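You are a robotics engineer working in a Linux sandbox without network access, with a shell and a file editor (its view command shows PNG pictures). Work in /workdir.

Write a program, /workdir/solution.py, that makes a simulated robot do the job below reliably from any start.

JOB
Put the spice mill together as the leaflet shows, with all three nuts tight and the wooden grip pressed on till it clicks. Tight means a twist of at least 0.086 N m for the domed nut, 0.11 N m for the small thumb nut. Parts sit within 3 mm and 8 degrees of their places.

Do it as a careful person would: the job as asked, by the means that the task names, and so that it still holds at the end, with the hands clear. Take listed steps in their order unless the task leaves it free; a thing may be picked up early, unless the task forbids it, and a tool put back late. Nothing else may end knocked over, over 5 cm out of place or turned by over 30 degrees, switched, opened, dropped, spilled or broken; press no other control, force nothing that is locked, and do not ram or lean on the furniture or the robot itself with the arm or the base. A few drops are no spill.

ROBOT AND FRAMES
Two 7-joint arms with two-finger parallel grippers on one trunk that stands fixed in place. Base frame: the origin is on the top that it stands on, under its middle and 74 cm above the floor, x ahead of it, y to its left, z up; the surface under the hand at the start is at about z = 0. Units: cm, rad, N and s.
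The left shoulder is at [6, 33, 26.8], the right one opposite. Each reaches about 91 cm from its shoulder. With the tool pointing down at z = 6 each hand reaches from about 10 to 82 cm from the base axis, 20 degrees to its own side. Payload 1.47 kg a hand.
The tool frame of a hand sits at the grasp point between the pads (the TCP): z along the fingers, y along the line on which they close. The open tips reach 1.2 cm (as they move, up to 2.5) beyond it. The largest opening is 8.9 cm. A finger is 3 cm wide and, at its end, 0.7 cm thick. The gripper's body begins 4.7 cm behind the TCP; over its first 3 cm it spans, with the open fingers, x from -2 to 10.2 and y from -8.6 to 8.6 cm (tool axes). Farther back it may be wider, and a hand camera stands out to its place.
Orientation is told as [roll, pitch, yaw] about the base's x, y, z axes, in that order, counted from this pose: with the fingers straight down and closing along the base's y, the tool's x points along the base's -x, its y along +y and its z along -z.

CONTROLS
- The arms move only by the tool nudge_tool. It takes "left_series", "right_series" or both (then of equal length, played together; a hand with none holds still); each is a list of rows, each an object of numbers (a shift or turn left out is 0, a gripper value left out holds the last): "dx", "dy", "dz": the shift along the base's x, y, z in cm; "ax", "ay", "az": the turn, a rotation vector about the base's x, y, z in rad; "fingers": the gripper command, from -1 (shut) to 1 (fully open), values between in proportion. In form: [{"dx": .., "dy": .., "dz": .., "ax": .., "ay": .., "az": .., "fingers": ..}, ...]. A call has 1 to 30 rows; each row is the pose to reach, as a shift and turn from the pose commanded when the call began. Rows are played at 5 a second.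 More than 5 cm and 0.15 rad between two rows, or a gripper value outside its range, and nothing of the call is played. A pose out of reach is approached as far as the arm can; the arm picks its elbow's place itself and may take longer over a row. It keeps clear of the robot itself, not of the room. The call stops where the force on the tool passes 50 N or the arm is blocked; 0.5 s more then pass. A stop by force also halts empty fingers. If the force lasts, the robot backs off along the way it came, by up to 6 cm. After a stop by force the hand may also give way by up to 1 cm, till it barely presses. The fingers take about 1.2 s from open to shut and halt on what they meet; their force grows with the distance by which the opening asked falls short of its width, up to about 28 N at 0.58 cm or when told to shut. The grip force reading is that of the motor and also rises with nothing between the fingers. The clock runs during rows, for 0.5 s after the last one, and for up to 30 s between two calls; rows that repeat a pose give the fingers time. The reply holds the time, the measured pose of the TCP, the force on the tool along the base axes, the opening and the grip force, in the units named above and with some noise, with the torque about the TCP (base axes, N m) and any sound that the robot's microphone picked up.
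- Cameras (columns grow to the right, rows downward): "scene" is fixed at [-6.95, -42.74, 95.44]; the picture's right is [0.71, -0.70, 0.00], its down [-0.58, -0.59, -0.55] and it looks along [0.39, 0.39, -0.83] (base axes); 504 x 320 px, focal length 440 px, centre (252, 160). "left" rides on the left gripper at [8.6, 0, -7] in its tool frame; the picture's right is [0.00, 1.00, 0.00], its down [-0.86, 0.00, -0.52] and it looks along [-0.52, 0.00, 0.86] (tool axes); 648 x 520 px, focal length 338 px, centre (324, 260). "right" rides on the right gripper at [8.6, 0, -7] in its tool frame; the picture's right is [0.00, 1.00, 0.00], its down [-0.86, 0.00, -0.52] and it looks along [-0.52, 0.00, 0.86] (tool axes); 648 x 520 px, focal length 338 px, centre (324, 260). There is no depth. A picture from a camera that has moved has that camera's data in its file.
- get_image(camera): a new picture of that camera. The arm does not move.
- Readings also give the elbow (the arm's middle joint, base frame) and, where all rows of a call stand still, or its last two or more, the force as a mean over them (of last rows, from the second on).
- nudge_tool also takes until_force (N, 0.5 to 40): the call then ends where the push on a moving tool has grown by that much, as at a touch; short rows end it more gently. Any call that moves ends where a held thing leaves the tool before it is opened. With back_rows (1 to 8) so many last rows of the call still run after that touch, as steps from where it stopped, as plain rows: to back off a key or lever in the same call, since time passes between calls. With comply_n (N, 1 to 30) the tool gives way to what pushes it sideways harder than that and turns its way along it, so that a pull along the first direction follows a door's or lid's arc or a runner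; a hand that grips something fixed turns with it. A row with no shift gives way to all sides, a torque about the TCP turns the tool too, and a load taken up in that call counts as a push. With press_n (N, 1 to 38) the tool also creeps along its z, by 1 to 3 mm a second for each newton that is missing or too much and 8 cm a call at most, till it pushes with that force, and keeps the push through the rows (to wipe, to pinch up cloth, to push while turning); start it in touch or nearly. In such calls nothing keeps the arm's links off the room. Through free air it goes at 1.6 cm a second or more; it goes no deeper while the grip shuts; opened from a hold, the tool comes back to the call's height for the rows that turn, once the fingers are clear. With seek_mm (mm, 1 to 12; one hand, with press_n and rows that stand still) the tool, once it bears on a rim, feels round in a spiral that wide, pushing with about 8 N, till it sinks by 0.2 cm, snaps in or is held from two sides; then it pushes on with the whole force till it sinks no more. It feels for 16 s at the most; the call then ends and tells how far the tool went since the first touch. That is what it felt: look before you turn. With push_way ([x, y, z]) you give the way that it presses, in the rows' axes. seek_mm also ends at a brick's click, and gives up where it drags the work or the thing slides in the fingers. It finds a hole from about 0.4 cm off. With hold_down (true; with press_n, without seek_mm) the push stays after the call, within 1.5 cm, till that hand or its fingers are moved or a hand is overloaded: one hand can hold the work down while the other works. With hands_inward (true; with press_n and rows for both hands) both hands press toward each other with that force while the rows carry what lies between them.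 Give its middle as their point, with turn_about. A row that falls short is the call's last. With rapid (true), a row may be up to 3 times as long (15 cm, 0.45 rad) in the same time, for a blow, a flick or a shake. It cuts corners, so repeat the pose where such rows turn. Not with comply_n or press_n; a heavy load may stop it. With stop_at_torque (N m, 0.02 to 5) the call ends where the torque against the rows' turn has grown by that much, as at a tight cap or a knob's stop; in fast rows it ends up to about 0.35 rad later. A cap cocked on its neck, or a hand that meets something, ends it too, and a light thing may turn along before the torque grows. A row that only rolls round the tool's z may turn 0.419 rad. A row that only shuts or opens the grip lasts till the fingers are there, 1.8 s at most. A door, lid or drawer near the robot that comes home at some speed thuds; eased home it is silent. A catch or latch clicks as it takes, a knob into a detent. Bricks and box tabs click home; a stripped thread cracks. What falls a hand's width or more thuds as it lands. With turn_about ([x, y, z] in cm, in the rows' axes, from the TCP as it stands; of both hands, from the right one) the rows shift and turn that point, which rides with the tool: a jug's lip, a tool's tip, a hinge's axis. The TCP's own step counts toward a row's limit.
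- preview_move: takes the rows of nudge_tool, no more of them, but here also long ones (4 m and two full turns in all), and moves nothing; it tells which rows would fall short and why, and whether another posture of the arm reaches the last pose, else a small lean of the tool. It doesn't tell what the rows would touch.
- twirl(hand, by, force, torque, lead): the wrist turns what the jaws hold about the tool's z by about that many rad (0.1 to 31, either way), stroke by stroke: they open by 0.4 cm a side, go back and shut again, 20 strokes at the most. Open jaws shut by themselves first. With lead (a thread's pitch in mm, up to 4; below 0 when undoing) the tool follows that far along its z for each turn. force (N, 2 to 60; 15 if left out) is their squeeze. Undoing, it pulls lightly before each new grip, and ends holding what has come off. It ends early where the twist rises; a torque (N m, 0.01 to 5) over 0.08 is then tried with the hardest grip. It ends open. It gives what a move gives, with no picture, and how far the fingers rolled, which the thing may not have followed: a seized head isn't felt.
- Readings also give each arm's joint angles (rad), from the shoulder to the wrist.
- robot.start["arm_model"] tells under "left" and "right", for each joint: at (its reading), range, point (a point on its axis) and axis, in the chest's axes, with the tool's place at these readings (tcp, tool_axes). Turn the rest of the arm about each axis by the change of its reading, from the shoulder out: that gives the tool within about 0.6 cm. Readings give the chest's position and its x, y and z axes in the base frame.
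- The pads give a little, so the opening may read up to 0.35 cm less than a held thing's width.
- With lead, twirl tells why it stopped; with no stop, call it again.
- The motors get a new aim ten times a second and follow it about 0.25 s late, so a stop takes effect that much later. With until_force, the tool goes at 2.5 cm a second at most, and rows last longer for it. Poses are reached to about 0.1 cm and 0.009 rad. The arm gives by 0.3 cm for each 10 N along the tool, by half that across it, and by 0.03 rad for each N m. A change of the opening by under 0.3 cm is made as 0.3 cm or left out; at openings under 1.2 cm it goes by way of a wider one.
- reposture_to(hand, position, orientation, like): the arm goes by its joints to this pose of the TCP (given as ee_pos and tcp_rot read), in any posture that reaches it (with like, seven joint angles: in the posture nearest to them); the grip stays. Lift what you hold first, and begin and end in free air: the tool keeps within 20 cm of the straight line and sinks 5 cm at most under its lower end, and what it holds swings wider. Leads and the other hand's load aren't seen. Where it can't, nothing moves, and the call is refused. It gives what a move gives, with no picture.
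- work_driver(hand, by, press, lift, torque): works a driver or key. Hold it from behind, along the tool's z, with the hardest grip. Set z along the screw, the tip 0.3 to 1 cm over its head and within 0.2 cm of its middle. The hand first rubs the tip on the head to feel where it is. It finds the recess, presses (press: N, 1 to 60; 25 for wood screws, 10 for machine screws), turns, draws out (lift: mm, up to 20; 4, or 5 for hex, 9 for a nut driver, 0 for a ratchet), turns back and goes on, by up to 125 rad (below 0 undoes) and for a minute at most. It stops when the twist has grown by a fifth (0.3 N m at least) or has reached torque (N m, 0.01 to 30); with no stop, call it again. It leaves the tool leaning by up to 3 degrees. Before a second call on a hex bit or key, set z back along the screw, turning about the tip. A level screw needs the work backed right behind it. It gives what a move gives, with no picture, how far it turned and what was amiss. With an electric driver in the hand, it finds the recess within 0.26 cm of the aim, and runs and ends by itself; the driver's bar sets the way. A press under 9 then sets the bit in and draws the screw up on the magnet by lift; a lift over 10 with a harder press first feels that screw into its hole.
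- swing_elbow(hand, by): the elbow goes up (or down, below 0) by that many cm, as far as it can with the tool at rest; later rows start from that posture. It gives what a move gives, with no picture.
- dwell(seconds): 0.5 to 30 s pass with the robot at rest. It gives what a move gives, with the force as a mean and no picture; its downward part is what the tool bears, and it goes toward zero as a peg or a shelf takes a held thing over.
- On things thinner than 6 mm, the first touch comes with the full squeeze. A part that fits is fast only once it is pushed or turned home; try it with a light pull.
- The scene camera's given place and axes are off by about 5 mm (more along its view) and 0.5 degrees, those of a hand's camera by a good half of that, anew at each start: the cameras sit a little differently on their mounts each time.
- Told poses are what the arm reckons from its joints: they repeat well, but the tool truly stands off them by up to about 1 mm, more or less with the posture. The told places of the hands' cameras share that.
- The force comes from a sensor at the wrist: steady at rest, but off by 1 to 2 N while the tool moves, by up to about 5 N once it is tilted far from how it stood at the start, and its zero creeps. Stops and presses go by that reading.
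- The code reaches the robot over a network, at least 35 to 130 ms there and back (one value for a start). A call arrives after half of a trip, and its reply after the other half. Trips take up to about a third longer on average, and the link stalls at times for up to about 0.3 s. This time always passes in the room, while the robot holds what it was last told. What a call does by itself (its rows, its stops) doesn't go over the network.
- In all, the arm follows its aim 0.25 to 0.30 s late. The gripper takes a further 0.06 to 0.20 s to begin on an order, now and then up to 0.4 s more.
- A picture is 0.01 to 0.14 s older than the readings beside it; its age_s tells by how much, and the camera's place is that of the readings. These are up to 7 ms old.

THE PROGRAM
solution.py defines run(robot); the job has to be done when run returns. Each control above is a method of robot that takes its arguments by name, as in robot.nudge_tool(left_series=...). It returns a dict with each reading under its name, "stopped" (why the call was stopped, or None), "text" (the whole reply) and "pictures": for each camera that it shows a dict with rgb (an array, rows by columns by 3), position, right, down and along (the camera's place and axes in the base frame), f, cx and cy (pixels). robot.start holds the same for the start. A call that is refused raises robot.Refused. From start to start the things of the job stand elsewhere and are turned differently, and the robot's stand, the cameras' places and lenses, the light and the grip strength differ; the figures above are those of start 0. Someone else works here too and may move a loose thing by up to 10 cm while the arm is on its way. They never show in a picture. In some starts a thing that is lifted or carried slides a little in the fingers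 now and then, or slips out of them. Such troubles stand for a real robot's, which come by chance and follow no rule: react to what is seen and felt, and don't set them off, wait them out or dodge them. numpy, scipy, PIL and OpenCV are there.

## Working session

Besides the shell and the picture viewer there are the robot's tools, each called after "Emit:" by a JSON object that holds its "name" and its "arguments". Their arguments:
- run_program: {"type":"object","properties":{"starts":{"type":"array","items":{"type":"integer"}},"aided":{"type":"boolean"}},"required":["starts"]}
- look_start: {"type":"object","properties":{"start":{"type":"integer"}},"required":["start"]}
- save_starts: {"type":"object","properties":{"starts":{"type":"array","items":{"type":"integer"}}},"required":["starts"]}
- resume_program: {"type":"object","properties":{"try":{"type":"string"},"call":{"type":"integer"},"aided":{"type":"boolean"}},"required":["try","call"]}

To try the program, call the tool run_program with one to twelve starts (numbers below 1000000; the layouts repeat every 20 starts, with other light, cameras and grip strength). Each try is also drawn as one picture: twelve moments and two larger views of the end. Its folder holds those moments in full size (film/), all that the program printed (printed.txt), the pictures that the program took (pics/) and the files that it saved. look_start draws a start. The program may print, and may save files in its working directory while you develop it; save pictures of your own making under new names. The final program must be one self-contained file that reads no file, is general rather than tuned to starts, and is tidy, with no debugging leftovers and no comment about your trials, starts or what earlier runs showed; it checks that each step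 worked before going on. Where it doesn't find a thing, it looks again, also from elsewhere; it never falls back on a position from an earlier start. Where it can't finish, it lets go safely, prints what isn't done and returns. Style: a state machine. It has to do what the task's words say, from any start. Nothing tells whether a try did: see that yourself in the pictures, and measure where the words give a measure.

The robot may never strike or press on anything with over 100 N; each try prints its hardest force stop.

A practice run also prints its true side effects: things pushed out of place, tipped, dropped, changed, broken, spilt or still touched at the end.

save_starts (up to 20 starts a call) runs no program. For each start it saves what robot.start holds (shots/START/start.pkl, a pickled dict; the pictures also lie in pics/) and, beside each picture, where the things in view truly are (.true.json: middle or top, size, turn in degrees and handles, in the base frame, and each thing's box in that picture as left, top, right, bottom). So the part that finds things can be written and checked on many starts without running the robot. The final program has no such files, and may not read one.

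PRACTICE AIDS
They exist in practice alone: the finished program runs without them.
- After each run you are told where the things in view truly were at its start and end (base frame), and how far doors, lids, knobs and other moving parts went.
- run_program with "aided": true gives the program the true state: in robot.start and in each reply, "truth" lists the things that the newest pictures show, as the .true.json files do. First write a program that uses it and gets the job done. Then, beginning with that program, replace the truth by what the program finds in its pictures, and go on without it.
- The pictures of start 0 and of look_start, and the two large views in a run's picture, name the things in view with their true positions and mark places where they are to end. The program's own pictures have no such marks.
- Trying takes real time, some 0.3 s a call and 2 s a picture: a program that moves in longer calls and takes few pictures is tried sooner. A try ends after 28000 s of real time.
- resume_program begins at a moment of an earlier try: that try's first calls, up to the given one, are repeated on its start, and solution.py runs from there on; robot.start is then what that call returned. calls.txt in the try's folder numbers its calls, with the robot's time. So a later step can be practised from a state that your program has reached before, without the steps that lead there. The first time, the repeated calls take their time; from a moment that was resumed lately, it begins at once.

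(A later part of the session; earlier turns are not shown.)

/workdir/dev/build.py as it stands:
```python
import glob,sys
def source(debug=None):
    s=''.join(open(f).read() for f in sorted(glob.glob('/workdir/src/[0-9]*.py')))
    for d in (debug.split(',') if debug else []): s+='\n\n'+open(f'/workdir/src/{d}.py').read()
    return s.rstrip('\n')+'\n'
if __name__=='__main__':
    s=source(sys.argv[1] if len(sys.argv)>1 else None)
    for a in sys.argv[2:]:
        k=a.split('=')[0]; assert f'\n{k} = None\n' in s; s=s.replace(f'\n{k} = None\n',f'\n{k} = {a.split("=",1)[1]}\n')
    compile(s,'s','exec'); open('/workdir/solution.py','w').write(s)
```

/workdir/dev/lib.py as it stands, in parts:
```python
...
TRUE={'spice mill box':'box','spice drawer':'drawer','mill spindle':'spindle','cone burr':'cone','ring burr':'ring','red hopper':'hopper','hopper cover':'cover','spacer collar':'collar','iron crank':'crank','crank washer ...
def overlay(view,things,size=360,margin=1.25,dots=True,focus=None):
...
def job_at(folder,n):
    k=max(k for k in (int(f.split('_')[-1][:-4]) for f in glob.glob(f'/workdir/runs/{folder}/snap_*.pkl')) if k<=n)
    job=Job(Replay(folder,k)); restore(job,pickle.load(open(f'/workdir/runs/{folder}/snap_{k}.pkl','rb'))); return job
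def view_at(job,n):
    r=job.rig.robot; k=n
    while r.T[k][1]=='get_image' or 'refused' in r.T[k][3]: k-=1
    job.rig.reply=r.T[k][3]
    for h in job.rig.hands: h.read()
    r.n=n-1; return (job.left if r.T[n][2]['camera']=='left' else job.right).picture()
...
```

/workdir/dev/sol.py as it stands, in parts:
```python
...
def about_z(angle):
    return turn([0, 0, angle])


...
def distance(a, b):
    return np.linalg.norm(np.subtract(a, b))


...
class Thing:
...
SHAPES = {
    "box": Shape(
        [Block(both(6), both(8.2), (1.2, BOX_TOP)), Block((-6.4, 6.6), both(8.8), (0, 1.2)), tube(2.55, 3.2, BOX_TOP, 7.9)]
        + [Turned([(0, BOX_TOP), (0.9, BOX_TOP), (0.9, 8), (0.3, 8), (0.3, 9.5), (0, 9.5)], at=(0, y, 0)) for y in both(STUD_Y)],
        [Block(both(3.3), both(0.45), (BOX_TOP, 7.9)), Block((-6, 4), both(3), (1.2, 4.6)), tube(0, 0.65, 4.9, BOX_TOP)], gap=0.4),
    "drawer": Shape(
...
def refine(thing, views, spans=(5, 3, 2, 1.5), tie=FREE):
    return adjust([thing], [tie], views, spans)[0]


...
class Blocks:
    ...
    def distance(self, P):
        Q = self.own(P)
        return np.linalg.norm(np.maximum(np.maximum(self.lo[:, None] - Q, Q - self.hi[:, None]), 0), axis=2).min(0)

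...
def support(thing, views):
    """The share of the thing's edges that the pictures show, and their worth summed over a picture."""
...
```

Emit:
{"name": "run_program", "arguments": {"starts": [40,45,47,54], "aided": true}}

```text
start 40: the program ran to its end; ended at 2121 s after 1081 calls; force stops 0; side effects: none; picture: runs/029_start40/film.png
truly, at the start (base frame, cm): spice mill box middle [38.5, 3.7, 4.8], turned -88.0 degrees; spice drawer middle [25.6, 20.5, 2.4], turned -90.0 degrees; mill spindle middle [41.5, 19.3, 7.4], turned -90.0 degrees; cone burr middle [43.4, 24.7, 1.8], turned 61.0 degrees; ring burr middle [43.9, 38.1, 1.6], turned 84.0 degrees; red hopper middle [28.0, 32.0, 3.3], turned 0.0 degrees; hopper cover middle [33.4, -34.5, 1.9], turned 5.0 degrees; spacer collar middle [27.6, -20.4, 1.3], turned 171.0 degrees; iron crank middle [45.0, -28.3, 2.0], turned -2.0 degrees; crank washer middle [22.5, -15.0, 2.0], turned -90.0 degrees; small thumb nut middle [22.5, -25.8, 1.8], turned -90.0 degrees; small thumb nut middle [26.2, -29.9, 1.8], turned 74.0 degrees; domed nut middle [47.4, -16.2, 1.6], turned -80.0 degrees; wooden crank grip middle [44.2, -35.5, 1.3], turned -98.0 degrees; spice mill leaflet middle [58.4, 9.3, 13.3], turned -91.0 degrees; burr board middle [32.5, 26.5, 1.9], turned -90.0 degrees
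truly, at the end (base frame, cm): spice mill box middle [38.5, 3.9, 4.8], turned -82.0 degrees; spice drawer middle [36.4, 3.6, 2.8], turned -82.0 degrees; red hopper middle [38.4, 3.8, 10.5], turned -82.0 degrees; hopper cover middle [38.4, 3.7, 13.7], turned 32.0 degrees; spacer collar middle [38.4, 3.7, 15.5], turned -151.0 degrees; iron crank middle [38.8, -0.5, 17.1], turned -85.0 degrees; crank washer middle [38.4, 3.7, 17.2], turned -154.0 degrees; small thumb nut middle [37.5, 10.6, 9.5], turned 50.0 degrees; small thumb nut middle [39.3, -2.9, 9.5], turned -87.0 degrees; domed nut middle [38.4, 3.6, 18.4], turned 42.0 degrees; wooden crank grip middle [39.2, -4.8, 18.2], turned 60.0 degrees; burr board middle [32.5, 26.5, 1.9], turned -90.0 degrees
INSERT: the washer does not go in
INSERT: the washer does not go in
INSERT: the grip does not go in
INSERT: the grip does not go in
INSERT: the grip does not go in
The spice mill is put together.

start 45: the program ran to its end; ended at 562 s after 293 calls; force stops 0; side effects: spice spindle is still touched; picture: runs/029_start45/film.png
truly, at the start (base frame, cm): spice mill box middle [39.8, 2.2, 4.8], turned -91.0 degrees; spice drawer middle [25.6, 20.5, 2.4], turned -90.0 degrees; mill spindle middle [41.5, 19.3, 7.4], turned -90.0 degrees; cone burr middle [42.7, 14.6, 1.5], turned 152.0 degrees; ring burr middle [43.4, 31.7, 1.8], turned -26.0 degrees; red hopper middle [28.0, 32.0, 3.3], turned 0.0 degrees; hopper cover middle [34.2, -30.3, 2.1], turned -147.0 degrees; spacer collar middle [32.8, -21.0, 1.3], turned 51.0 degrees; iron crank middle [47.5, -19.9, 1.6], turned 88.0 degrees; crank washer middle [22.5, -15.0, 2.0], turned -90.0 degrees; small thumb nut middle [9.3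, -22.9, 1.0], turned -125.0 degrees; small thumb nut middle [16.9, -33.7, 1.0], turned -145.0 degrees; domed nut middle [28.2, -15.3, 1.9], turned -161.0 degrees; wooden crank grip middle [42.3, -20.6, 2.1], turned -92.0 degrees; spice mill leaflet middle [58.0, 11.0, 13.3], turned -90.0 degrees; crank board middle [32.5, -22.5, 1.3], turned -90.0 degrees
truly, at the end (base frame, cm): spice mill box middle [39.9, 2.1, 4.8], turned -91.0 degrees; spice drawer middle [37.8, 2.1, 2.8], turned -91.0 degrees; mill spindle middle [20.0, 54.7, 25.0], turned 147.0 degrees; cone burr middle [42.7, 14.6, 1.5], turned 152.0 degrees; ring burr middle [43.4, 31.7, 1.8], turned -26.0 degrees; red hopper middle [28.0, 32.0, 3.3], turned 0.0 degrees; hopper cover middle [34.2, -30.3, 2.1], turned -147.0 degrees; spacer collar middle [32.8, -21.0, 1.3], turned 51.0 degrees; iron crank middle [47.5, -19.9, 1.6], turned 88.0 degrees; crank washer middle [22.5, -15.0, 2.0], turned -90.0 degrees; small thumb nut middle [9.3, -22.9, 1.0], turned -125.0 degrees; small thumb nut middle [16.9, -33.7, 1.0], turned -145.0 degrees; domed nut middle [28.2, -15.3, 1.9], turned -161.0 degrees; wooden crank grip middle [42.3, -20.6, 2.1], turned -92.0 degrees; burr board middle [32.5, 26.5, 1.9], turned -90.0 degrees
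INSERT: the spindle does not go in
INSERT: the spindle does not go in
INSERT: the spindle does not go in
SET_DOWN: the spindle cannot be put down there
SET_DOWN: the spindle cannot be put down there
SET_DOWN: the spindle cannot be put down there
SET_DOWN: the spindle cannot be put down there
SET_DOWN: the spindle cannot be put down there
SET_DOWN: the spindle cannot be put down there
SET_DOWN: the spindle cannot be put down there
SET_DOWN: the spindle cannot be put down there
SET_DOWN: the spindle cannot be put down there
SET_DOWN: the spindle cannot be put down there
SET_DOWN: the spindle cannot be put down there
SET_DOWN: the spindle cannot be put down there
SET_DOWN: the spindle cannot be put down there
SET_DOWN: the spindle cannot be put down there
SET_DOWN: the spindle cannot be put down there
SET_DOWN: the spindle cannot be put down there
SET_DOWN: the spindle cannot be put down there
SET_DOWN: the spindle cannot be put down there
Not done: spindle, cone, ring, hopper, left thumb nut, right thumb nut, cover, collar, crank, washer, domed nut, grip.

start 47: the program ran to its end; ended at 857 s after 446 calls; force stops 0; side effects: none; picture: runs/029_start47/film.png
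truly, at the start (base frame, cm): spice mill box middle [35.4, 2.7, 4.8], turned -90.0 degrees; spice drawer middle [33.3, 19.4, 2.4], turned 23.0 degrees; mill spindle middle [41.5, 19.3, 7.4], turned -90.0 degrees; cone burr middle [41.5, 26.5, 1.8], turned -90.0 degrees; ring burr middle [41.5, 33.5, 1.8], turned -90.0 degrees; red hopper middle [28.0, 32.0, 3.3], turned 0.0 degrees; hopper cover middle [33.0, -28.0, 2.1], turned -90.0 degrees; spacer collar middle [47.2, -31.9, 1.0], turned -77.0 degrees; iron crank middle [43.5, -15.8, 2.8], turned 41.0 degrees; crank washer middle [22.5, -15.0, 2.0], turned -90.0 degrees; small thumb nut middle [11.7, -23.1, 1.0], turned -141.0 degrees; small thumb nut middle [26.7, -38.7, 1.0], turned -79.0 degrees; domed nut middle [24.7, -20.7, 1.9], turned -55.0 degrees; wooden crank grip middle [42.5, -27.0, 2.1], turned 112.0 degrees; spice mill leaflet middle [58.0, 11.0, 13.3], turned -90.0 degrees; crank board middle [32.5, -22.5, 1.3], turned -90.0 degrees
truly, at the end (base frame, cm): spice mill box middle [35.4, 2.7, 4.8], turned -91.0 degrees; spice drawer middle [33.3, 2.7, 2.8], turned -91.0 degrees; mill spindle middle [35.3, 2.7, 11.5], turned -90.0 degrees; cone burr middle [35.3, 2.8, 8.2], turned -76.0 degrees; ring burr middle [41.5, 33.5, 1.8], turned -90.0 degrees; red hopper middle [28.0, 32.0, 3.3], turned 0.0 degrees; hopper cover middle [33.0, -28.0, 2.1], turned -90.0 degrees; spacer collar middle [47.2, -31.9, 1.0], turned -77.0 degrees; iron crank middle [43.5, -15.8, 2.8], turned 41.0 degrees; crank washer middle [22.5, -15.0, 2.0], turned -90.0 degrees; small thumb nut middle [11.7, -23.1, 1.0], turned -141.0 degrees; small thumb nut middle [26.7, -38.7, 1.0], turned -79.0 degrees; domed nut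 middle [24.7, -20.7, 1.9], turned -55.0 degrees; wooden crank grip middle [42.5, -27.0, 2.1], turned 112.0 degrees; burr board middle [32.5, 26.5, 1.9], turned -90.0 degrees
SLIDE_IN: the drawer does not go in
SLIDE_IN: the drawer does not go in
Not done: cone, ring, hopper, left thumb nut, right thumb nut, cover, collar, crank, washer, domed nut, grip.

start 54: the program ran to its end; ended at 2366 s after 1228 calls; force stops 0; side effects: spice crank is still touched; spice washer is still touched; picture: runs/029_start54/film.png
truly, at the start (base frame, cm): spice mill box middle [36.0, 2.7, 4.8], turned -86.0 degrees; spice drawer middle [25.6, 20.5, 2.4], turned -90.0 degrees; mill spindle middle [41.5, 19.3, 7.4], turned -90.0 degrees; cone burr middle [36.4, 18.2, 1.8], turned 45.0 degrees; ring burr middle [41.5, 33.5, 1.8], turned -90.0 degrees; red hopper middle [28.0, 32.0, 3.3], turned 0.0 degrees; hopper cover middle [33.0, -28.0, 2.1], turned -90.0 degrees; spacer collar middle [33.8, -11.0, 1.1], turned -74.0 degrees; iron crank middle [40.6, -19.5, 2.0], turned -25.0 degrees; crank washer middle [22.5, -15.0, 2.0], turned -90.0 degrees; small thumb nut middle [17.8, -38.4, 1.0], turned 73.0 degrees; domed nut middle [31.7, -20.8, 1.9], turned -138.0 degrees; wooden crank grip middle [39.1, -37.5, 1.3], turned -104.0 degrees; crank board middle [32.5, -22.5, 1.3], turned -90.0 degrees; spice mill leaflet middle [58.1, 11.5, 13.3], turned -90.0 degrees; burr board middle [32.5, 26.5, 1.9], turned -90.0 degrees
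truly, at the end (base frame, cm): spice mill box middle [36.1, 2.8, 4.8], turned -86.0 degrees; spice drawer middle [34.0, 2.6, 2.8], turned -86.0 degrees; mill spindle middle [36.0, 2.8, 11.5], turned 91.0 degrees; red hopper middle [35.9, 2.8, 10.5], turned 94.0 degrees; hopper cover middle [35.9, 2.8, 13.7], turned -16.0 degrees; spacer collar middle [35.9, 2.8, 15.5], turned 114.0 degrees; iron crank middle [18.3, -51.9, 27.3], turned 120.0 degrees; crank washer middle [19.9, -54.9, 29.9], turned 148.0 degrees; small thumb nut middle [35.5, 9.6, 9.5], turned -140.0 degrees; small thumb nut middle [36.4, -4.0, 9.5], turned 114.0 degrees; domed nut middle [31.7, -20.8, 1.9], turned -138.0 degrees; wooden crank grip middle [39.1, -37.5, 1.3], turned -104.0 degrees; burr board middle [32.5, 26.5, 1.9], turned -90.0 degrees
INSERT: the spindle does not go in
INSERT: the spindle does not go in
LINE_UP: the spindle slipped out
GRASP: the collar slipped out
INSERT: the washer does not go in
INSERT: the washer does not go in
INSERT: the washer does not go in
INSERT: the washer does not go in
INSERT: the washer does not go in
INSERT: the washer does not go in
INSERT: the washer does not go in
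INSERT: the washer does not go in
INSERT: the washer does not go in
INSERT: the washer does not go in
INSERT: the washer does not go in
INSERT: the washer does not go in
Not done: washer, domed nut, grip.
```

```bash
cd /workdir; cat dev/sum.py dev/seg.sh dev/lg.sh; python dev/sum.py 029 | cut -c1-260
```

```text
import re,sys,glob
AB=dict(SURVEY='V',SQUARE_BOX='Q',FIND='f',SEARCH='S',CHOOSE='',GRASP='g',SET_DOWN='D',CARRY='c',LINE_UP='l',SLIDE_IN='s',PUSH_HOME='p',INSERT='i',START_THREAD='t',SCREW='w',PRESS_ON='P',RELEASE='',CHECK='k',RECOVER='!',NEXT_PART='')
for d in sorted(glob.glob(f'/workdir/runs/{sys.argv[1]}_start*'),key=lambda d:int(d.split('start')[1])):
    out=[];cur=None
    try: L=open(d+'/log.txt').read()
    except OSError: continue
    for m in re.finditer(r'^\[(\d+) (\d+)s\] (\w+) ?(.*)$',L,re.M):
        n,t,s,p=m.groups()
        if s=='NEXT_PART': continue
        if p!=cur: out.append([p,n,'']); cur=p
        out[-1][2]+=AB[s]
    easy=('fgclik','fgclilik','fgclsp','fgDfgclitwk','fgclitwk','VQ','fgcliPk','fgDfgcliPk')
    print(d.split('/')[-1][4:],' '.join(f"{''.join(w[:4] for w in p.split()[:1])}@{n}:{s[:70]}" for p,n,s in out if s not in easy or s=='fgclilik' and p[:4] not in('ring','hopp')),'|',cur)
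# seg.sh folder from to [width]
awk -v a=$2 -v b=$3 '{n=-1} /^    [0-9]/{n=$1} /^\[/{n=substr($1,2)} n>=0{cur=n+0} cur>=a&&cur<=b{print}' /workdir/runs/$1/log.txt | sed 's/stopped in row/row/; s/ (\(left\|right\) hand): the force on the tool change/ F/; s/until_force/uf/; s/stop_at_torque/sat/; s/^    //' | grep -v ' pic ' | cut -c1-${4:-150}
grep -v '^    [0-9]' /workdir/runs/$1/log.txt | awk '/^\[/{printf "%s",$0;next}{print}' | grep -v '^     [a-z]' | cut -c1-${2:-190}
start40 ring@149:fgclililik wash@596:fgclili!clili!clilik grip@856:fgDfgclili!clili!clili!DfgclikPk | grip
start45 draw@29:fgclslsp spin@78:fgclili!clili!clili!D!D!D!D!D!D!D!D!D!D!D!D!D!D!D!D!D!DD | spindle
start47 draw@29:fgDfgclsls!clsls!clslsp cone@216:fgclikSfSfSfSfSfSfSfSfSfSf | cone
start54 spin@68:fgclili!clili!clil!k hopp@308:fgfgclilik left@359:fgDfgDfgclitwk coll@640:fg!fgclik wash@743:fgclili!clili!clili!clili!clili!clili!clili!clili!clili!clili!clili!cl | washer
```

```bash
cd /workdir; bash dev/seg.sh 029_start45 78 150 170
```

```text
  => NEXT_PART cpu 0.2 drawer at [37.8   1.93  2.8 ] tilt 0 yaw -1 | err [ 0.1  -0.17 -0.  ] tilt 0 yaw -1
[78 160s] NEXT_PART drawer
  => FIND cpu 0.0
[78 160s] FIND spindle
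79 r reposture_to  p 20.01,-55.00,32.01 r -0.00,0.00,2.15 w 0.00 F 0.3,-0.6,0.4 Tz 0.010
80 l reposture_to  p 44.74,13.95,22.79 r 0.00,-0.28,2.09 w 0.00 F -0.5,-0.1,-0.1 Tz -0.030
81 l 2  p 44.73,13.93,22.78 r -0.00,-0.28,2.09 w 0.40 F -0.6,-0.1,0.1 Tz -0.030
83 l reposture_to  p 38.55,18.31,23.70 r 0.00,-0.08,0.35 w 0.40 F 0.0,0.1,0.3 Tz -0.010
  => CHOOSE cpu 0.9 spindle at [41.52 19.41  7.3 ] tilt 1 yaw -2 | err [ 0.02  0.11 -0.1 ] tilt 0 yaw 0
[84 170s] CHOOSE spindle
  => GRASP cpu 0.1 left seat True cost 0.0 x 0.0 lean 0.00 aside 0 depth 0.6 open 2.9 drop 0.00
[84 170s] GRASP spindle
85 l reposture_to  p 41.49,19.38,19.96 r 0.00,-0.01,0.49 w 0.40 F -0.1,-0.2,0.2 Tz 0.000
86 l 2  p 41.49,19.39,19.94 r 0.00,-0.01,0.49 w 2.89 F -0.2,-0.1,0.1 Tz -0.010
88 l 3  p 41.46,19.33,19.93 r -0.01,-0.02,0.49 w 2.89 F -0.4,0.0,0.0 Tz 0.000
89 l 29 uf=4 p 41.42,19.36,12.74 r -0.01,-0.02,0.49 w 2.89 F 0.0,0.1,0.1 Tz -0.010
90 l 1 uf=4 p 41.53,19.38,12.75 r -0.01,-0.02,0.49 w 2.89 F -0.1,-0.3,0.3 Tz -0.010
91 l 2  p 41.53,19.38,12.86 r -0.01,-0.02,0.49 w 1.20 F 0.0,0.0,0.4 Tz -0.010
92 l 11 uf=12 p 41.53,19.41,16.28 r -0.01,-0.02,0.49 w 1.16 F -0.2,-0.1,-0.9 Tz -0.010
  => CARRY cpu 0.1 spindle at [41.58 19.38 10.72] tilt 1 yaw -2 | err [0.08 0.08 3.32] tilt 0 yaw 0
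[92 186s] CARRY spindle
93 l 7  p 41.49,19.41,28.07 r -0.01,-0.02,0.49 w 1.16 F 0.0,-0.1,-1.1 Tz -0.010
94 l reposture_to  p 39.88,2.03,27.99 r 0.00,0.00,0.50 w 1.16 F -0.3,-0.3,-0.9 Tz -0.010
95 l 4  p 39.95,1.84,23.68 r 0.00,0.00,0.51 w 1.16 F 0.2,0.0,-0.7 Tz -0.010
96 r 2  p 20.02,-55.00,32.00 r -0.00,0.00,2.15 w 0.00 F 0.1,-0.7,0.4 Tz 0.000
97 r reposture_to  p 43.84,-39.61,30.21 r -0.18,-0.30,2.35 w 0.00 F 1.3,-1.0,0.3 Tz 0.070
98 r reposture_to  p 49.27,-5.81,20.77 r -0.00,-0.63,2.45 w 0.00 F -0.6,-1.7,-0.3 Tz -0.120
  => LINE_UP cpu 1.2 spindle at [39.64  1.7  18.14] tilt 0 yaw 21 | err [-0.06 -0.    1.64] tilt 1 yaw -6
[100 196s] LINE_UP spindle
101 l 6  p 40.15,2.12,23.74 r 0.00,0.00,0.11 w 1.16 F 0.0,0.3,-0.9 Tz -0.010
102 l 9 uf=3 p 40.03,2.18,20.30 r 0.00,0.00,0.11 w 1.16 F -0.4,0.1,-0.9 Tz -0.010
105 l 3  p 39.93,2.10,20.31 r 0.00,0.00,0.07 w 1.16 F 0.1,0.2,-1.1 Tz -0.010
  => INSERT cpu 0.6 spindle at [39.72  2.07 14.75] tilt 0 yaw -1 | err [-0.08 -0.03  1.65] tilt 1 yaw -28
[105 203s] INSERT spindle
106 l 23 uf=3 p 40.02,2.09,18.79 r 0.00,0.00,0.07 w 1.16 F 0.1,-0.2,0.2 Tz -0.010 STOP row 13 Fd
107 l 14 press_n=1.9 p 39.99,2.14,18.77 r 0.00,0.00,0.07 w 1.16 F -0.4,0.5,0.4 Tz -0.010
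108 l 13 uf=3 p 40.03,2.09,18.77 r 0.00,0.00,0.07 w 1.16 F 0.0,0.0,0.0 Tz -0.020 STOP row 3 Fd 
109 l 14 press_n=1.9 p 40.04,2.15,18.75 r 0.00,0.00,0.07 w 0.85 F -0.7,-0.4,0.3 Tz -0.020
110 l 12 uf=3 p 40.04,2.15,18.75 r 0.00,0.00,0.07 w 0.85 F -0.5,-0.2,0.5 Tz -0.020 STOP row 2 Fd 
111 l 14 press_n=1.9 p 40.02,2.13,18.74 r -0.00,0.00,0.07 w 0.85 F -0.2,-0.3,2.2 Tz -0.010
112 l 12 uf=3 p 40.02,2.15,18.74 r 0.00,0.00,0.07 w 0.85 F 0.0,0.0,1.0 Tz -0.020 STOP row 3 Fd 
113 l 14 press_n=1.9 p 40.01,2.14,18.74 r -0.00,0.00,0.07 w 0.85 F -0.2,-0.3,0.2 Tz -0.020
114 l 12 uf=3 p 40.02,2.14,18.74 r 0.00,0.00,0.07 w 0.85 F -0.1,-0.3,0.3 Tz -0.020 STOP row 3 Fd 
115 l 4  p 39.97,2.14,20.29 r 0.00,0.00,0.07 w 0.85 F 0.1,0.1,-0.9 Tz -0.020
  => LINE_UP cpu 0.0 spindle at [39.75  2.11 14.73] tilt 0 yaw -1 | err [-0.05  0.01  1.63] tilt 1 yaw -28
[115 226s] LINE_UP spindle
116 l 3  p 39.97,2.14,20.28 r 0.00,0.00,0.07 w 0.85 F 0.1,-0.1,-1.0 Tz -0.020
117 l 1 uf=3 p 40.02,2.18,20.30 r -0.01,-0.00,0.07 w 0.85 F -0.7,0.0,-0.8 Tz -0.010
120 l 7  p 39.96,2.28,20.31 r 0.00,-0.00,0.61 w 0.85 F -0.1,-0.3,-1.1 Tz -0.020
123 l 5  p 39.99,2.20,20.28 r 0.00,-0.00,0.34 w 0.85 F -0.2,-0.2,-1.3 Tz -0.020
126 l 9  p 39.91,2.30,20.33 r 0.00,0.00,1.06 w 0.85 F -0.1,-0.1,-1.1 Tz -0.010
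  => INSERT cpu 1.9 spindle at [39.81  2.06 14.77] tilt 0 yaw -1 | err [ 0.01 -0.04  1.67] tilt 0 yaw 19
[126 236s] INSERT spindle
127 l 23 uf=3 p 39.94,2.32,18.74 r 0.00,0.00,1.06 w 0.85 F 0.1,-0.1,0.3 Tz -0.010 STOP row 14 Fd
128 l 14 press_n=1.9 p 39.90,2.32,18.74 r 0.00,0.01,1.06 w 0.85 F -0.1,-0.5,0.3 Tz -0.020
129 l 12 uf=3 p 39.92,2.32,18.73 r 0.00,0.00,1.06 w 0.85 F -0.1,-0.2,0.5 Tz -0.010 STOP row 3 Fd 
130 l 14 press_n=1.9 p 39.89,2.34,18.73 r 0.00,0.01,1.06 w 0.85 F -0.1,-0.5,0.3 Tz -0.020
131 l 12 uf=3 p 39.91,2.33,18.73 r 0.00,0.00,1.06 w 0.85 F 0.2,-0.4,0.4 Tz -0.020 STOP row 3 Fd 
132 l 14 press_n=1.9 p 39.92,2.37,18.72 r 0.00,0.01,1.06 w 0.85 F -0.2,-0.8,0.4 Tz -0.020
133 l 12 uf=3 p 39.94,2.34,18.71 r 0.00,0.00,1.06 w 0.85 F 0.3,-0.2,0.5 Tz -0.010 STOP row 3 Fd 
134 l 14 press_n=1.9 p 39.89,2.35,18.70 r -0.00,0.01,1.06 w 0.85 F 0.0,-0.9,0.3 Tz -0.010
135 l 12 uf=3 p 39.90,2.35,18.69 r 0.00,0.00,1.06 w 0.85 F 0.2,-0.1,0.5 Tz -0.020 STOP row 3 Fd 
136 l 4  p 39.90,2.34,20.29 r 0.00,0.00,1.06 w 0.85 F -0.1,0.0,-1.0 Tz -0.020
  => TROUBLE the spindle does not go in cpu 0.0 spindle at [39.81  2.11 14.73] tilt 0 yaw -1 | err [0.01 0.01 1.63] tilt 0 yaw 19
[136 259s] RECOVER spindle
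  => CARRY cpu 0.1 spindle at [39.81  2.11 14.73] tilt 0 yaw -1 | err [0.01 0.01 1.63] tilt 0 yaw 19
[136 259s] CARRY spindle
137 r reposture_to  p 43.84,-39.68,30.24 r -0.18,-0.30,2.35 w 0.00 F 0.6,-1.8,0.7 Tz 0.030
138 r reposture_to  p 20.03,-55.01,31.97 r 0.00,-0.00,2.15 w 0.00 F 0.1,-0.6,0.3 Tz 0.000
139 l 6  p 39.91,2.34,28.05 r 0.00,0.00,1.06 w 0.85 F 0.0,0.0,-1.0 Tz -0.020
140 l reposture_to  p 39.90,2.35,28.03 r 0.00,0.00,1.06 w 0.85 F -0.1,0.1,-0.9 Tz -0.020
141 l 4  p 39.86,2.36,23.69 r -0.01,-0.00,1.06 w 0.85 F -0.4,0.1,-1.2 Tz -0.010
142 r 2  p 20.03,-55.00,31.97 r 0.00,-0.00,2.15 w 0.00 F 0.4,-0.6,0.4 Tz 0.000
143 r reposture_to  p 41.97,-9.89,20.85 r -0.00,-0.63,1.75 w 0.00 F 1.7,-2.3,0.7 Tz 0.140
  => LINE_UP cpu 2.0 spindle at [39.79  2.2  18.11] tilt 0 yaw 41 | err [-0.01  0.    1.61] tilt 1 yaw 61
[145 273s] LINE_UP spindle
146 l 9  p 39.94,1.99,23.71 r 0.01,-0.01,0.33 w 0.85 F 0.0,0.0,-0.8 Tz -0.010
147 l 9 uf=3 p 39.95,2.15,20.23 r 0.01,-0.00,0.33 w 0.85 F -0.2,-0.1,-0.8 Tz -0.010
150 l 3  p 39.97,2.30,20.33 r -0.00,0.00,0.28 w 0.85 F -0.1,0.0,-0.9 Tz -0.020
  => INSERT cpu 0.6 spindle at [39.77  2.2  14.78] tilt 0 yaw -1 | err [-0.03  0.1   1.68] tilt 0 yaw 19
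[150 280s] INSERT spindle
```

```bash
cd /workdir; bash dev/seg.sh 029_start47 52 150 150 | grep -v reposture | head -120
```

```text
53 r 2  p 21.63,3.86,15.91 r 0.00,-0.28,-2.10 w 0.57 F 0.1,-0.2,-1.0 Tz -0.040
  => CHOOSE cpu 1.4 drawer at [18.02 -0.97  1.6 ] tilt 0 yaw -45 | err [ 0.02 -0.07  0.  ] tilt 0 yaw -45
[56 134s] CHOOSE drawer
  => GRASP cpu 0.3 left seat True cost 0.4 x -2.4 lean -0.20 aside 0.4 depth 0.6 open 7.3 drop 0.00
[56 134s] GRASP drawer
59 l 3  p 20.01,55.02,33.98 r 0.00,0.00,-2.15 w 0.52 F -0.2,-0.5,0.3 Tz 0.000
62 l 13  p 16.30,0.80,8.79 r 0.00,-0.20,2.36 w 0.52 F 0.1,0.0,0.2 Tz -0.010
63 l 2  p 16.30,0.80,8.79 r 0.00,-0.20,2.36 w 7.41 F 0.1,-0.2,0.2 Tz -0.010
65 l 3  p 16.19,0.82,8.79 r 0.00,-0.20,2.36 w 7.41 F 0.1,0.0,0.1 Tz 0.000
66 l 22 uf=4 p 16.09,0.87,3.52 r 0.00,-0.20,2.36 w 7.41 F 0.1,-0.1,0.2 Tz 0.000
67 l 2  p 16.11,0.83,3.54 r -0.00,-0.20,2.36 w 5.59 F 0.3,-0.1,0.2 Tz 0.000
68 l 11 uf=12 p 16.09,0.86,7.01 r -0.00,-0.20,2.36 w 5.59 F 0.1,0.0,-0.4 Tz -0.010
  => CARRY cpu 0.3 drawer at [17.85 -0.89  5.06] tilt 0 yaw -45 | err [-0.15  0.01  3.46] tilt 0 yaw -45
[68 163s] CARRY drawer
69 l 13  p 16.10,0.91,34.00 r -0.00,-0.20,2.36 w 5.59 F 0.1,-0.2,-0.4 Tz -0.010
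72 l 10  p 20.24,2.82,15.01 r -0.00,-0.20,3.14 w 5.59 F 0.0,-0.1,-0.2 Tz 0.000
73 r 2  p 20.02,-54.99,31.99 r 0.00,-0.00,2.15 w 0.00 F 0.3,0.4,0.1 Tz -0.020
  => LINE_UP cpu 1.6 drawer at [22.71  2.79 13.09] tilt 0 yaw -0 | err [-0.09 -0.01  0.29] tilt 4 yaw 0
[76 177s] LINE_UP drawer
77 l 3  p 20.34,2.69,15.00 r -0.00,-0.20,3.14 w 5.59 F -0.2,-0.1,-0.5 Tz 0.000
78 l 25 uf=3 p 20.32,2.79,5.26 r -0.00,-0.20,3.14 w 5.59 F -0.1,-0.1,-0.3 Tz 0.000
81 l 4  p 20.03,2.67,5.04 r 0.00,-0.08,3.14 w 5.59 F -0.2,-0.3,-0.3 Tz -0.010
84 l 3  p 20.25,2.73,5.32 r -0.00,-0.19,3.14 w 5.59 F -0.1,-0.4,-0.5 Tz 0.000
87 l 4  p 20.00,2.78,4.88 r 0.00,-0.05,3.14 w 5.59 F -0.2,-0.6,-0.2 Tz 0.000
  => SLIDE_IN cpu 2.6 drawer at [22.8   2.76  3.34] tilt 0 yaw -0 | err [-0.1   0.06  0.24] tilt 4 yaw 0
[87 192s] SLIDE_IN drawer
88 l 6 uf=3 p 20.77,2.77,4.83 r 0.00,-0.05,3.14 w 5.59 F 0.0,-0.2,-0.2 Tz -0.010
89 l 5 uf=3 p 20.78,2.77,4.41 r 0.00,-0.05,3.14 w 5.59 F -0.1,-0.1,-0.5 Tz 0.010
90 l 10 uf=3.5 p 21.03,2.79,4.36 r 0.00,-0.05,3.14 w 5.59 F -0.2,-0.2,-0.3 Tz 0.000 STOP row 4 Fd 
91 l 4  p 19.98,2.75,4.37 r 0.00,-0.05,3.14 w 5.59 F 0.1,-0.2,-0.2 Tz 0.010
92 l 3  p 19.97,2.75,4.87 r 0.00,-0.05,3.14 w 5.59 F 0.0,-0.2,-0.3 Tz -0.010
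  => LINE_UP cpu 0.0 drawer at [22.77  2.73  3.33] tilt 0 yaw -0 | err [-0.13  0.03  0.23] tilt 4 yaw 0
[92 200s] LINE_UP drawer
93 l 3  p 19.97,2.86,4.87 r 0.00,-0.05,3.14 w 5.59 F -0.2,-0.3,-0.4 Tz 0.000
94 l 1 uf=3 p 20.00,2.74,4.84 r 0.00,-0.05,3.14 w 5.59 F 0.0,-0.3,-0.4 Tz 0.000
97 l 4  p 20.31,2.68,5.35 r -0.00,-0.20,3.14 w 5.59 F -0.2,0.0,-0.3 Tz 0.000
100 l 3  p 19.99,2.84,5.03 r 0.00,-0.10,3.13 w 5.59 F 0.1,-0.2,-0.2 Tz -0.010
103 l 3  p 20.18,2.71,5.31 r -0.01,-0.20,3.13 w 5.59 F 0.0,-0.2,-0.6 Tz 0.000
  => SLIDE_IN cpu 2.3 drawer at [22.71  2.71  3.3 ] tilt 0 yaw -1 | err [-0.09 -0.09  0.2 ] tilt 2 yaw 0
[103 209s] SLIDE_IN drawer
104 l 6 uf=3 p 20.87,2.74,5.33 r -0.00,-0.20,3.13 w 5.59 F -2.7,-0.7,-0.1 Tz 0.010
105 l 7 uf=3 p 20.90,2.70,5.23 r -0.01,-0.20,3.13 w 5.59 F -3.3,-0.6,0.4 Tz 0.020 STOP row 4 Fd 
106 l 11 uf=3.5 p 20.94,2.74,5.23 r -0.01,-0.20,3.13 w 5.59 F -0.1,-0.2,-0.5 Tz 0.000 STOP row 3 Fd 
107 l 3  p 20.22,2.74,5.31 r -0.01,-0.20,3.13 w 5.59 F 0.0,-0.2,-0.5 Tz -0.010
108 l 3  p 20.12,2.74,5.29 r -0.01,-0.20,3.13 w 5.59 F 0.2,-0.2,-0.4 Tz 0.000
  => TROUBLE the drawer does not go in cpu 0.0 drawer at [22.66  2.74  3.29] tilt 0 yaw -1 | err [-0.14 -0.06  0.19] tilt 2 yaw 0
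[108 216s] RECOVER drawer
  => CARRY cpu 0.1 drawer at [22.66  2.74  3.29] tilt 0 yaw -1 | err [-0.14 -0.06  0.19] tilt 2 yaw 0
[108 216s] CARRY drawer
110 l 7  p 20.15,2.70,16.06 r -0.01,-0.20,3.13 w 5.59 F 0.0,0.0,-0.5 Tz 0.000
112 l 3  p 20.16,2.76,15.06 r 0.00,-0.20,3.13 w 5.59 F -0.3,-0.2,-0.6 Tz -0.010
113 r 2  p 19.97,-54.97,32.01 r -0.00,0.00,2.15 w 0.00 F -0.2,0.2,-0.3 Tz -0.010
  => LINE_UP cpu 1.9 drawer at [22.65  2.75 13.13] tilt 0 yaw -1 | err [-0.15  0.05  0.23] tilt 4 yaw 0
[116 227s] LINE_UP drawer
117 l 3  p 20.37,2.76,15.04 r 0.00,-0.20,3.13 w 5.59 F 0.0,-0.1,-0.3 Tz -0.010
118 l 25 uf=3 p 20.42,2.86,5.23 r 0.00,-0.19,3.13 w 5.59 F 0.4,-0.4,-0.5 Tz -0.010
121 l 3  p 20.31,2.74,5.21 r -0.01,-0.20,3.13 w 5.59 F -0.1,-0.2,-0.4 Tz -0.010
  => SLIDE_IN cpu 0.8 drawer at [22.83  2.72  3.29] tilt 0 yaw -1 | err [-0.17 -0.08  0.29] tilt 4 yaw -1
[121 238s] SLIDE_IN drawer
122 l 6 uf=3 p 20.97,2.86,5.26 r -0.01,-0.20,3.13 w 5.59 F -0.9,-0.3,-0.4 Tz -0.040 STOP row 6 Fd 
123 l 6 uf=3 p 20.93,2.87,5.04 r -0.01,-0.20,3.13 w 5.59 F -0.5,-0.5,-0.4 Tz -0.030 STOP row 4 Fd 
124 l 11 uf=3.5 p 20.93,2.89,5.05 r -0.01,-0.20,3.13 w 5.59 F -0.5,-0.4,-0.6 Tz -0.030 STOP row 2 Fd 
125 l 3  p 20.35,2.71,5.15 r -0.01,-0.20,3.13 w 5.59 F 0.0,-0.1,-0.6 Tz -0.010
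126 l 3  p 20.36,2.71,5.15 r -0.01,-0.20,3.13 w 5.59 F 0.1,0.0,-0.4 Tz 0.000
  => LINE_UP cpu 0.0 drawer at [22.88  2.69  3.23] tilt 0 yaw -1 | err [-0.12 -0.11  0.23] tilt 4 yaw -1
[126 245s] LINE_UP drawer
127 l 3  p 20.30,2.78,5.18 r 0.00,-0.19,3.14 w 5.59 F 0.0,-0.1,-0.2 Tz 0.000
128 l 1 uf=3 p 20.30,2.80,5.26 r 0.00,-0.19,3.14 w 5.59 F -0.1,-0.3,-0.7 Tz 0.000
131 l 3  p 20.42,2.80,5.22 r 0.00,-0.20,3.13 w 5.59 F 0.0,-0.2,-0.4 Tz -0.010
  => SLIDE_IN cpu 0.8 drawer at [22.89  2.73  3.27] tilt 0 yaw -1 | err [-0.01 -0.07  0.17] tilt 4 yaw 0
[131 249s] SLIDE_IN drawer
132 l 6 uf=3 p 20.97,2.65,5.16 r 0.00,-0.20,3.13 w 5.59 F -0.7,-0.5,-0.3 Tz -0.040 STOP row 6 Fd 
133 l 5 uf=3 p 20.94,2.65,5.02 r 0.00,-0.20,3.13 w 5.59 F -0.5,-0.4,-0.4 Tz -0.040 STOP row 4 Fd 
134 l 12 uf=3.5 p 20.95,2.68,5.05 r 0.00,-0.20,3.13 w 5.59 F -0.6,-0.4,-0.7 Tz -0.030 STOP row 2 Fd 
135 l 3  p 20.52,2.83,5.05 r 0.00,-0.20,3.13 w 5.59 F 0.3,-0.1,-0.5 Tz 0.000
136 l 3  p 20.36,2.73,5.30 r 0.00,-0.20,3.13 w 5.59 F 0.1,-0.3,-0.9 Tz -0.010
  => TROUBLE the drawer does not go in cpu 0.0 drawer at [22.83  2.66  3.35] tilt 0 yaw -1 | err [-0.07 -0.14  0.25] tilt 4 yaw 0
[136 256s] RECOVER drawer
  => CARRY cpu 0.1 drawer at [22.83  2.66  3.35] tilt 0 yaw -1 | err [-0.07 -0.14  0.25] tilt 4 yaw 0
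[136 256s] CARRY drawer
138 l 7  p 20.36,2.81,15.99 r 0.00,-0.20,3.13 w 5.59 F 0.1,-0.2,-0.6 Tz -0.010
140 l 3  p 20.32,2.80,15.02 r -0.01,-0.19,3.13 w 5.59 F 0.2,-0.2,-0.4 Tz -0.010
141 r 2  p 20.06,-55.03,31.99 r -0.00,-0.00,2.15 w 0.00 F 0.2,0.1,-0.1 Tz -0.030
  => LINE_UP cpu 2.1 drawer at [22.86  2.77 13.08] tilt 6 yaw -0 | err [-0.04 -0.03  0.28] tilt 4 yaw 0
[144 268s] LINE_UP drawer
145 l 3  p 20.15,2.89,15.06 r 0.00,-0.09,3.12 w 5.59 F 0.0,-0.2,-0.5 Tz 0.000
146 l 26 uf=3 p 20.17,2.88,4.95 r 0.00,-0.09,3.12 w 5.59 F 0.1,-0.2,-0.6 Tz 0.000
149 l 3  p 20.08,2.99,5.08 r 0.00,-0.08,3.13 w 5.59 F 0.1,-0.2,-0.4 Tz 0.000
  => SLIDE_IN cpu 0.8 drawer at [22.78  2.89  3.32] tilt 0 yaw -0 | err [-0.22 -0.01  0.22] tilt 2 yaw -1
[149 279s] SLIDE_IN drawer
150 l 6 uf=3 p 20.91,2.93,5.06 r 0.00,-0.08,3.13 w 5.59 F -0.1,-0.4,-0.2 Tz 0.000
```

```bash
cd /workdir; bash dev/seg.sh 029_start47 216 275 170 | grep -v reposture
```

```text
  => NEXT_PART cpu 0.3 spindle at [35.31  2.71 11.56] tilt 0 yaw -1 | err [0.01 0.01 0.06] tilt 0 yaw 0
[216 394s] NEXT_PART spindle
  => FIND cpu 0.0
[216 394s] FIND cone
217 l 5  p 35.35,2.76,27.99 r -0.01,0.00,-1.78 w 3.93 F 0.2,-0.5,0.2 Tz 0.000
219 l 8  p 43.97,28.75,13.54 r -0.00,-0.27,-2.44 w 3.93 F -0.1,-0.6,0.2 Tz -0.020
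220 l 2  p 43.97,28.75,13.55 r -0.00,-0.27,-2.44 w 0.44 F 0.0,-0.4,0.0 Tz -0.020
  => CHOOSE cpu 0.9 cone at [41.41 26.55  2.06] tilt 1 yaw 142 | err [-0.09  0.05  0.26] tilt 0 yaw 0
[223 405s] CHOOSE cone
  => GRASP cpu 3.9 left seat True cost 1.5 x 0.0 lean -0.59 aside 1 depth 0.25 open 4.8 drop 0.79
[223 405s] GRASP cone
225 l 2  p 41.52,26.14,8.65 r -0.01,-0.57,1.96 w 4.84 F 0.5,-0.5,0.5 Tz 0.020
227 l 3  p 41.41,26.14,8.67 r -0.02,-0.56,1.95 w 4.84 F 0.7,-0.2,0.6 Tz 0.050
228 l 20 uf=4 p 41.46,26.28,3.84 r -0.02,-0.56,1.95 w 4.84 F 0.7,0.0,0.7 Tz 0.060
229 l 2  p 41.48,26.28,3.86 r -0.02,-0.56,1.95 w 3.04 F 1.5,0.1,1.0 Tz 0.060
230 l 11 uf=12 p 41.46,26.26,7.35 r -0.02,-0.56,1.95 w 3.04 F 0.7,-0.2,-0.4 Tz 0.050
  => CARRY cpu 0.1 cone at [41.38 26.52  5.53] tilt 2 yaw 141 | err [-0.12  0.02  3.73] tilt 0 yaw 0
[230 423s] CARRY cone
231 l 8  p 41.45,26.21,22.03 r -0.02,-0.56,1.95 w 3.04 F 0.6,-0.2,-0.2 Tz 0.040
233 r 2  p 19.99,-55.00,32.05 r 0.00,0.00,2.15 w 0.00 F 0.2,-0.3,0.0 Tz -0.010
  => LINE_UP cpu 2.0 cone at [35.23  2.67 22.77] tilt 0 yaw 150 | err [-0.07 -0.03  0.17] tilt 2 yaw 9
[236 433s] LINE_UP cone
237 l 3  p 35.44,2.52,24.66 r -0.00,-0.59,2.09 w 3.04 F 0.8,0.0,-0.3 Tz 0.070
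238 l 8 uf=3 p 35.44,2.57,21.59 r -0.00,-0.59,2.09 w 3.04 F 0.6,-0.1,-0.5 Tz 0.050
241 l 3  p 35.43,2.58,21.62 r 0.01,-0.59,2.07 w 3.04 F 0.5,-0.2,-0.2 Tz 0.030
  => INSERT cpu 0.5 cone at [35.17  2.81 19.84] tilt 0 yaw 149 | err [-0.13  0.01  0.24] tilt 2 yaw 9
[241 440s] INSERT cone
242 l 30 uf=3 p 35.43,2.59,17.14 r 0.01,-0.59,2.07 w 3.04 F 0.6,-0.1,-0.3 Tz 0.050
243 l 30 uf=3 p 35.47,2.57,12.72 r 0.01,-0.59,2.07 w 3.04 F 0.8,-0.3,-0.2 Tz 0.050
244 l 13 uf=3 p 35.45,2.60,10.82 r 0.01,-0.59,2.07 w 3.04 F 0.7,-0.5,0.0 Tz 0.040
  => RELEASE cpu 0.0 cone at [35.19  2.83  9.04] tilt 0 yaw 149 | err [ -0.11   0.03 -10.56] tilt 2 yaw 9
[244 457s] RELEASE cone
245 l 2  p 35.44,2.60,10.80 r 0.01,-0.59,2.07 w 3.85 F -0.2,-0.2,0.5 Tz 0.040
246 l 7 uf=5 p 35.48,2.62,13.28 r 0.01,-0.59,2.07 w 3.85 F 0.7,-0.2,0.4 Tz 0.030
247 l 2  p 35.43,2.63,13.26 r 0.01,-0.59,2.07 w 5.85 F 0.6,-0.1,0.4 Tz 0.030
248 l 4  p 35.43,2.65,16.29 r 0.01,-0.59,2.07 w 5.85 F 0.7,0.0,0.4 Tz 0.040
  => CHECK cpu 0.0 cone at [35.19  2.83  9.04] tilt 0 yaw 149 | err [ -0.11   0.03 -10.56] tilt 2 yaw 9
[248 463s] CHECK cone
  => SEARCH cpu 0.3 cone at [35.19  2.83  9.04] tilt 0 yaw 149 | err [-0.11  0.03  0.84] tilt 0 yaw 14
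[251 466s] SEARCH cone
252 l 7  p 35.45,2.65,27.99 r 0.01,-0.59,2.08 w 5.85 F 0.5,0.1,0.4 Tz 0.040
254 l 3  p 36.99,1.24,26.03 r 0.00,0.12,2.45 w 5.85 F -0.2,-0.5,0.4 Tz 0.020
255 l 2  p 37.00,1.24,26.04 r 0.00,0.12,2.45 w 0.47 F -0.2,-0.5,0.3 Tz 0.010
  => FIND cpu 2.8 cone at [47.1  16.91  2.1 ] tilt 103 yaw 159 | err [11.8  14.11 -6.1 ] tilt 0 yaw 14
[262 484s] FIND cone
  => SEARCH cpu 0.7 cone: unknown
[266 491s] SEARCH cone
  => FIND cpu 2.4 cone at [47.73 18.41  2.16] tilt 85 yaw -73 | err [12.43 15.61 -6.04] tilt 0 yaw 14
[274 501s] FIND cone
```

```bash
cd /workdir; export OMP_NUM_THREADS=1 OPENBLAS_NUM_THREADS=1; cat > dev/t_true.py <<'E'
"""folder kind n n n: the pictures with the part drawn at its true middle (upright), and its support"""
from lib import *
folder,kind,ns=sys.argv[1],sys.argv[2],list(map(int,sys.argv[3:]))
job=job_at(folder,ns[0]); r=job.rig.robot; ims=[]
for n in ns:
    v=view_at(job,n); tr=r.T[n][3].get('truth') or []
    ts=[t for t in tr if TRUE.get(t['name'])==kind]; b=[t for t in tr if TRUE.get(t['name'])=='box']
    if not ts: print(n,'not listed'); continue
    t=min(ts,key=lambda t:distance(t['centre'],v.eye+20*v.R[:,2])); R=about_z(np.radians(t['yaw']+90))
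    th=Thing(SHAPES[kind],R,np.array(t['centre'])-R@SHAPES[kind].middle)
    job.things.pop(kind,None)
    f=refine(th,[v],(3,2,1.5),np.diag([10,10,10,30,30,30])**2)
    print(n,t['centre'],t['tilt'],t['yaw'],'support',round(support(th,[v])[0],2),round(support(f,[v])[0],2),f.middle-th.middle)
    ims.append(np.vstack([overlay(v,f,size=400,margin=1.5,dots=d) for d in (False,True)]))
cv2.imwrite('/workdir/m1.png',np.hstack(ims))
E
grep -n "^    2[45][0-9] pic\|^    \(79\|80\|82\|83\|119\|120\) pic" runs/029_start47/log.txt; python dev/t_true.py 029_start47 cone 250 251 256 258
```

```text
116:    79 pic left
117:    80 pic right
119:    82 pic left
120:    83 pic right
168:    119 pic left
169:    120 pic right
339:    240 pic right
354:    249 pic left
355:    250 pic right
363:    256 pic left
365:    258 pic left
250 [35.3, 2.8, 8.2] 0 -76.0 support 0.43 0.49 [ 0.   -0.05 -0.06]Traceback (most recent call last):
  File "/workdir/dev/t_true.py", line 6, in <module>
    v=view_at(job,n); tr=r.T[n][3].get('truth') or []
  File "/workdir/dev/lib.py", line 70, in view_at
    r.n=n-1; return (job.left if r.T[n][2]['camera']=='left' else job.right).picture()
                                 ~~~~~~~~~^^^^^^^^^^
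KeyError: 'camera'
```

View /workdir/m1.png

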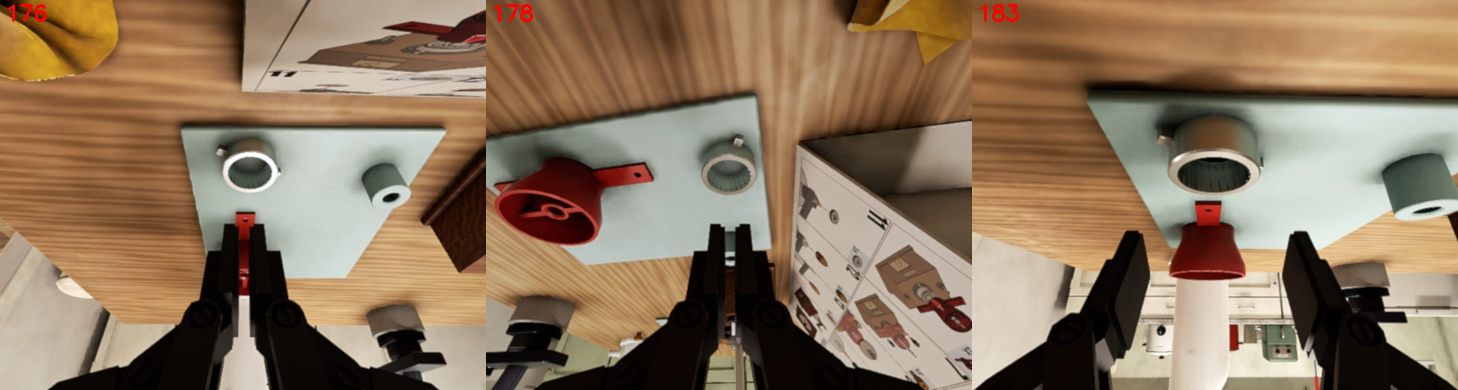

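```bash
cd /workdir; export OMP_NUM_THREADS=1 OPENBLAS_NUM_THREADS=1; python dev/t_true.py 029_start47 cone 249 250 256 258
```

```text
249 [35.3, 2.8, 8.2] 0 -76.0 support 0.2 0.22 [0.03 0.04 0.03]
250 [35.3, 2.8, 8.2] 0 -76.0 support 0.43 0.49 [ 0.   -0.05 -0.06]
256 [35.3, 2.8, 8.2] 0 -76.0 support 0.59 0.75 [-0.17  0.05  0.04]
258 [35.3, 2.8, 8.2] 0 -76.0 support 0.74 0.74 [-0.06 -0.14  0.07]
```

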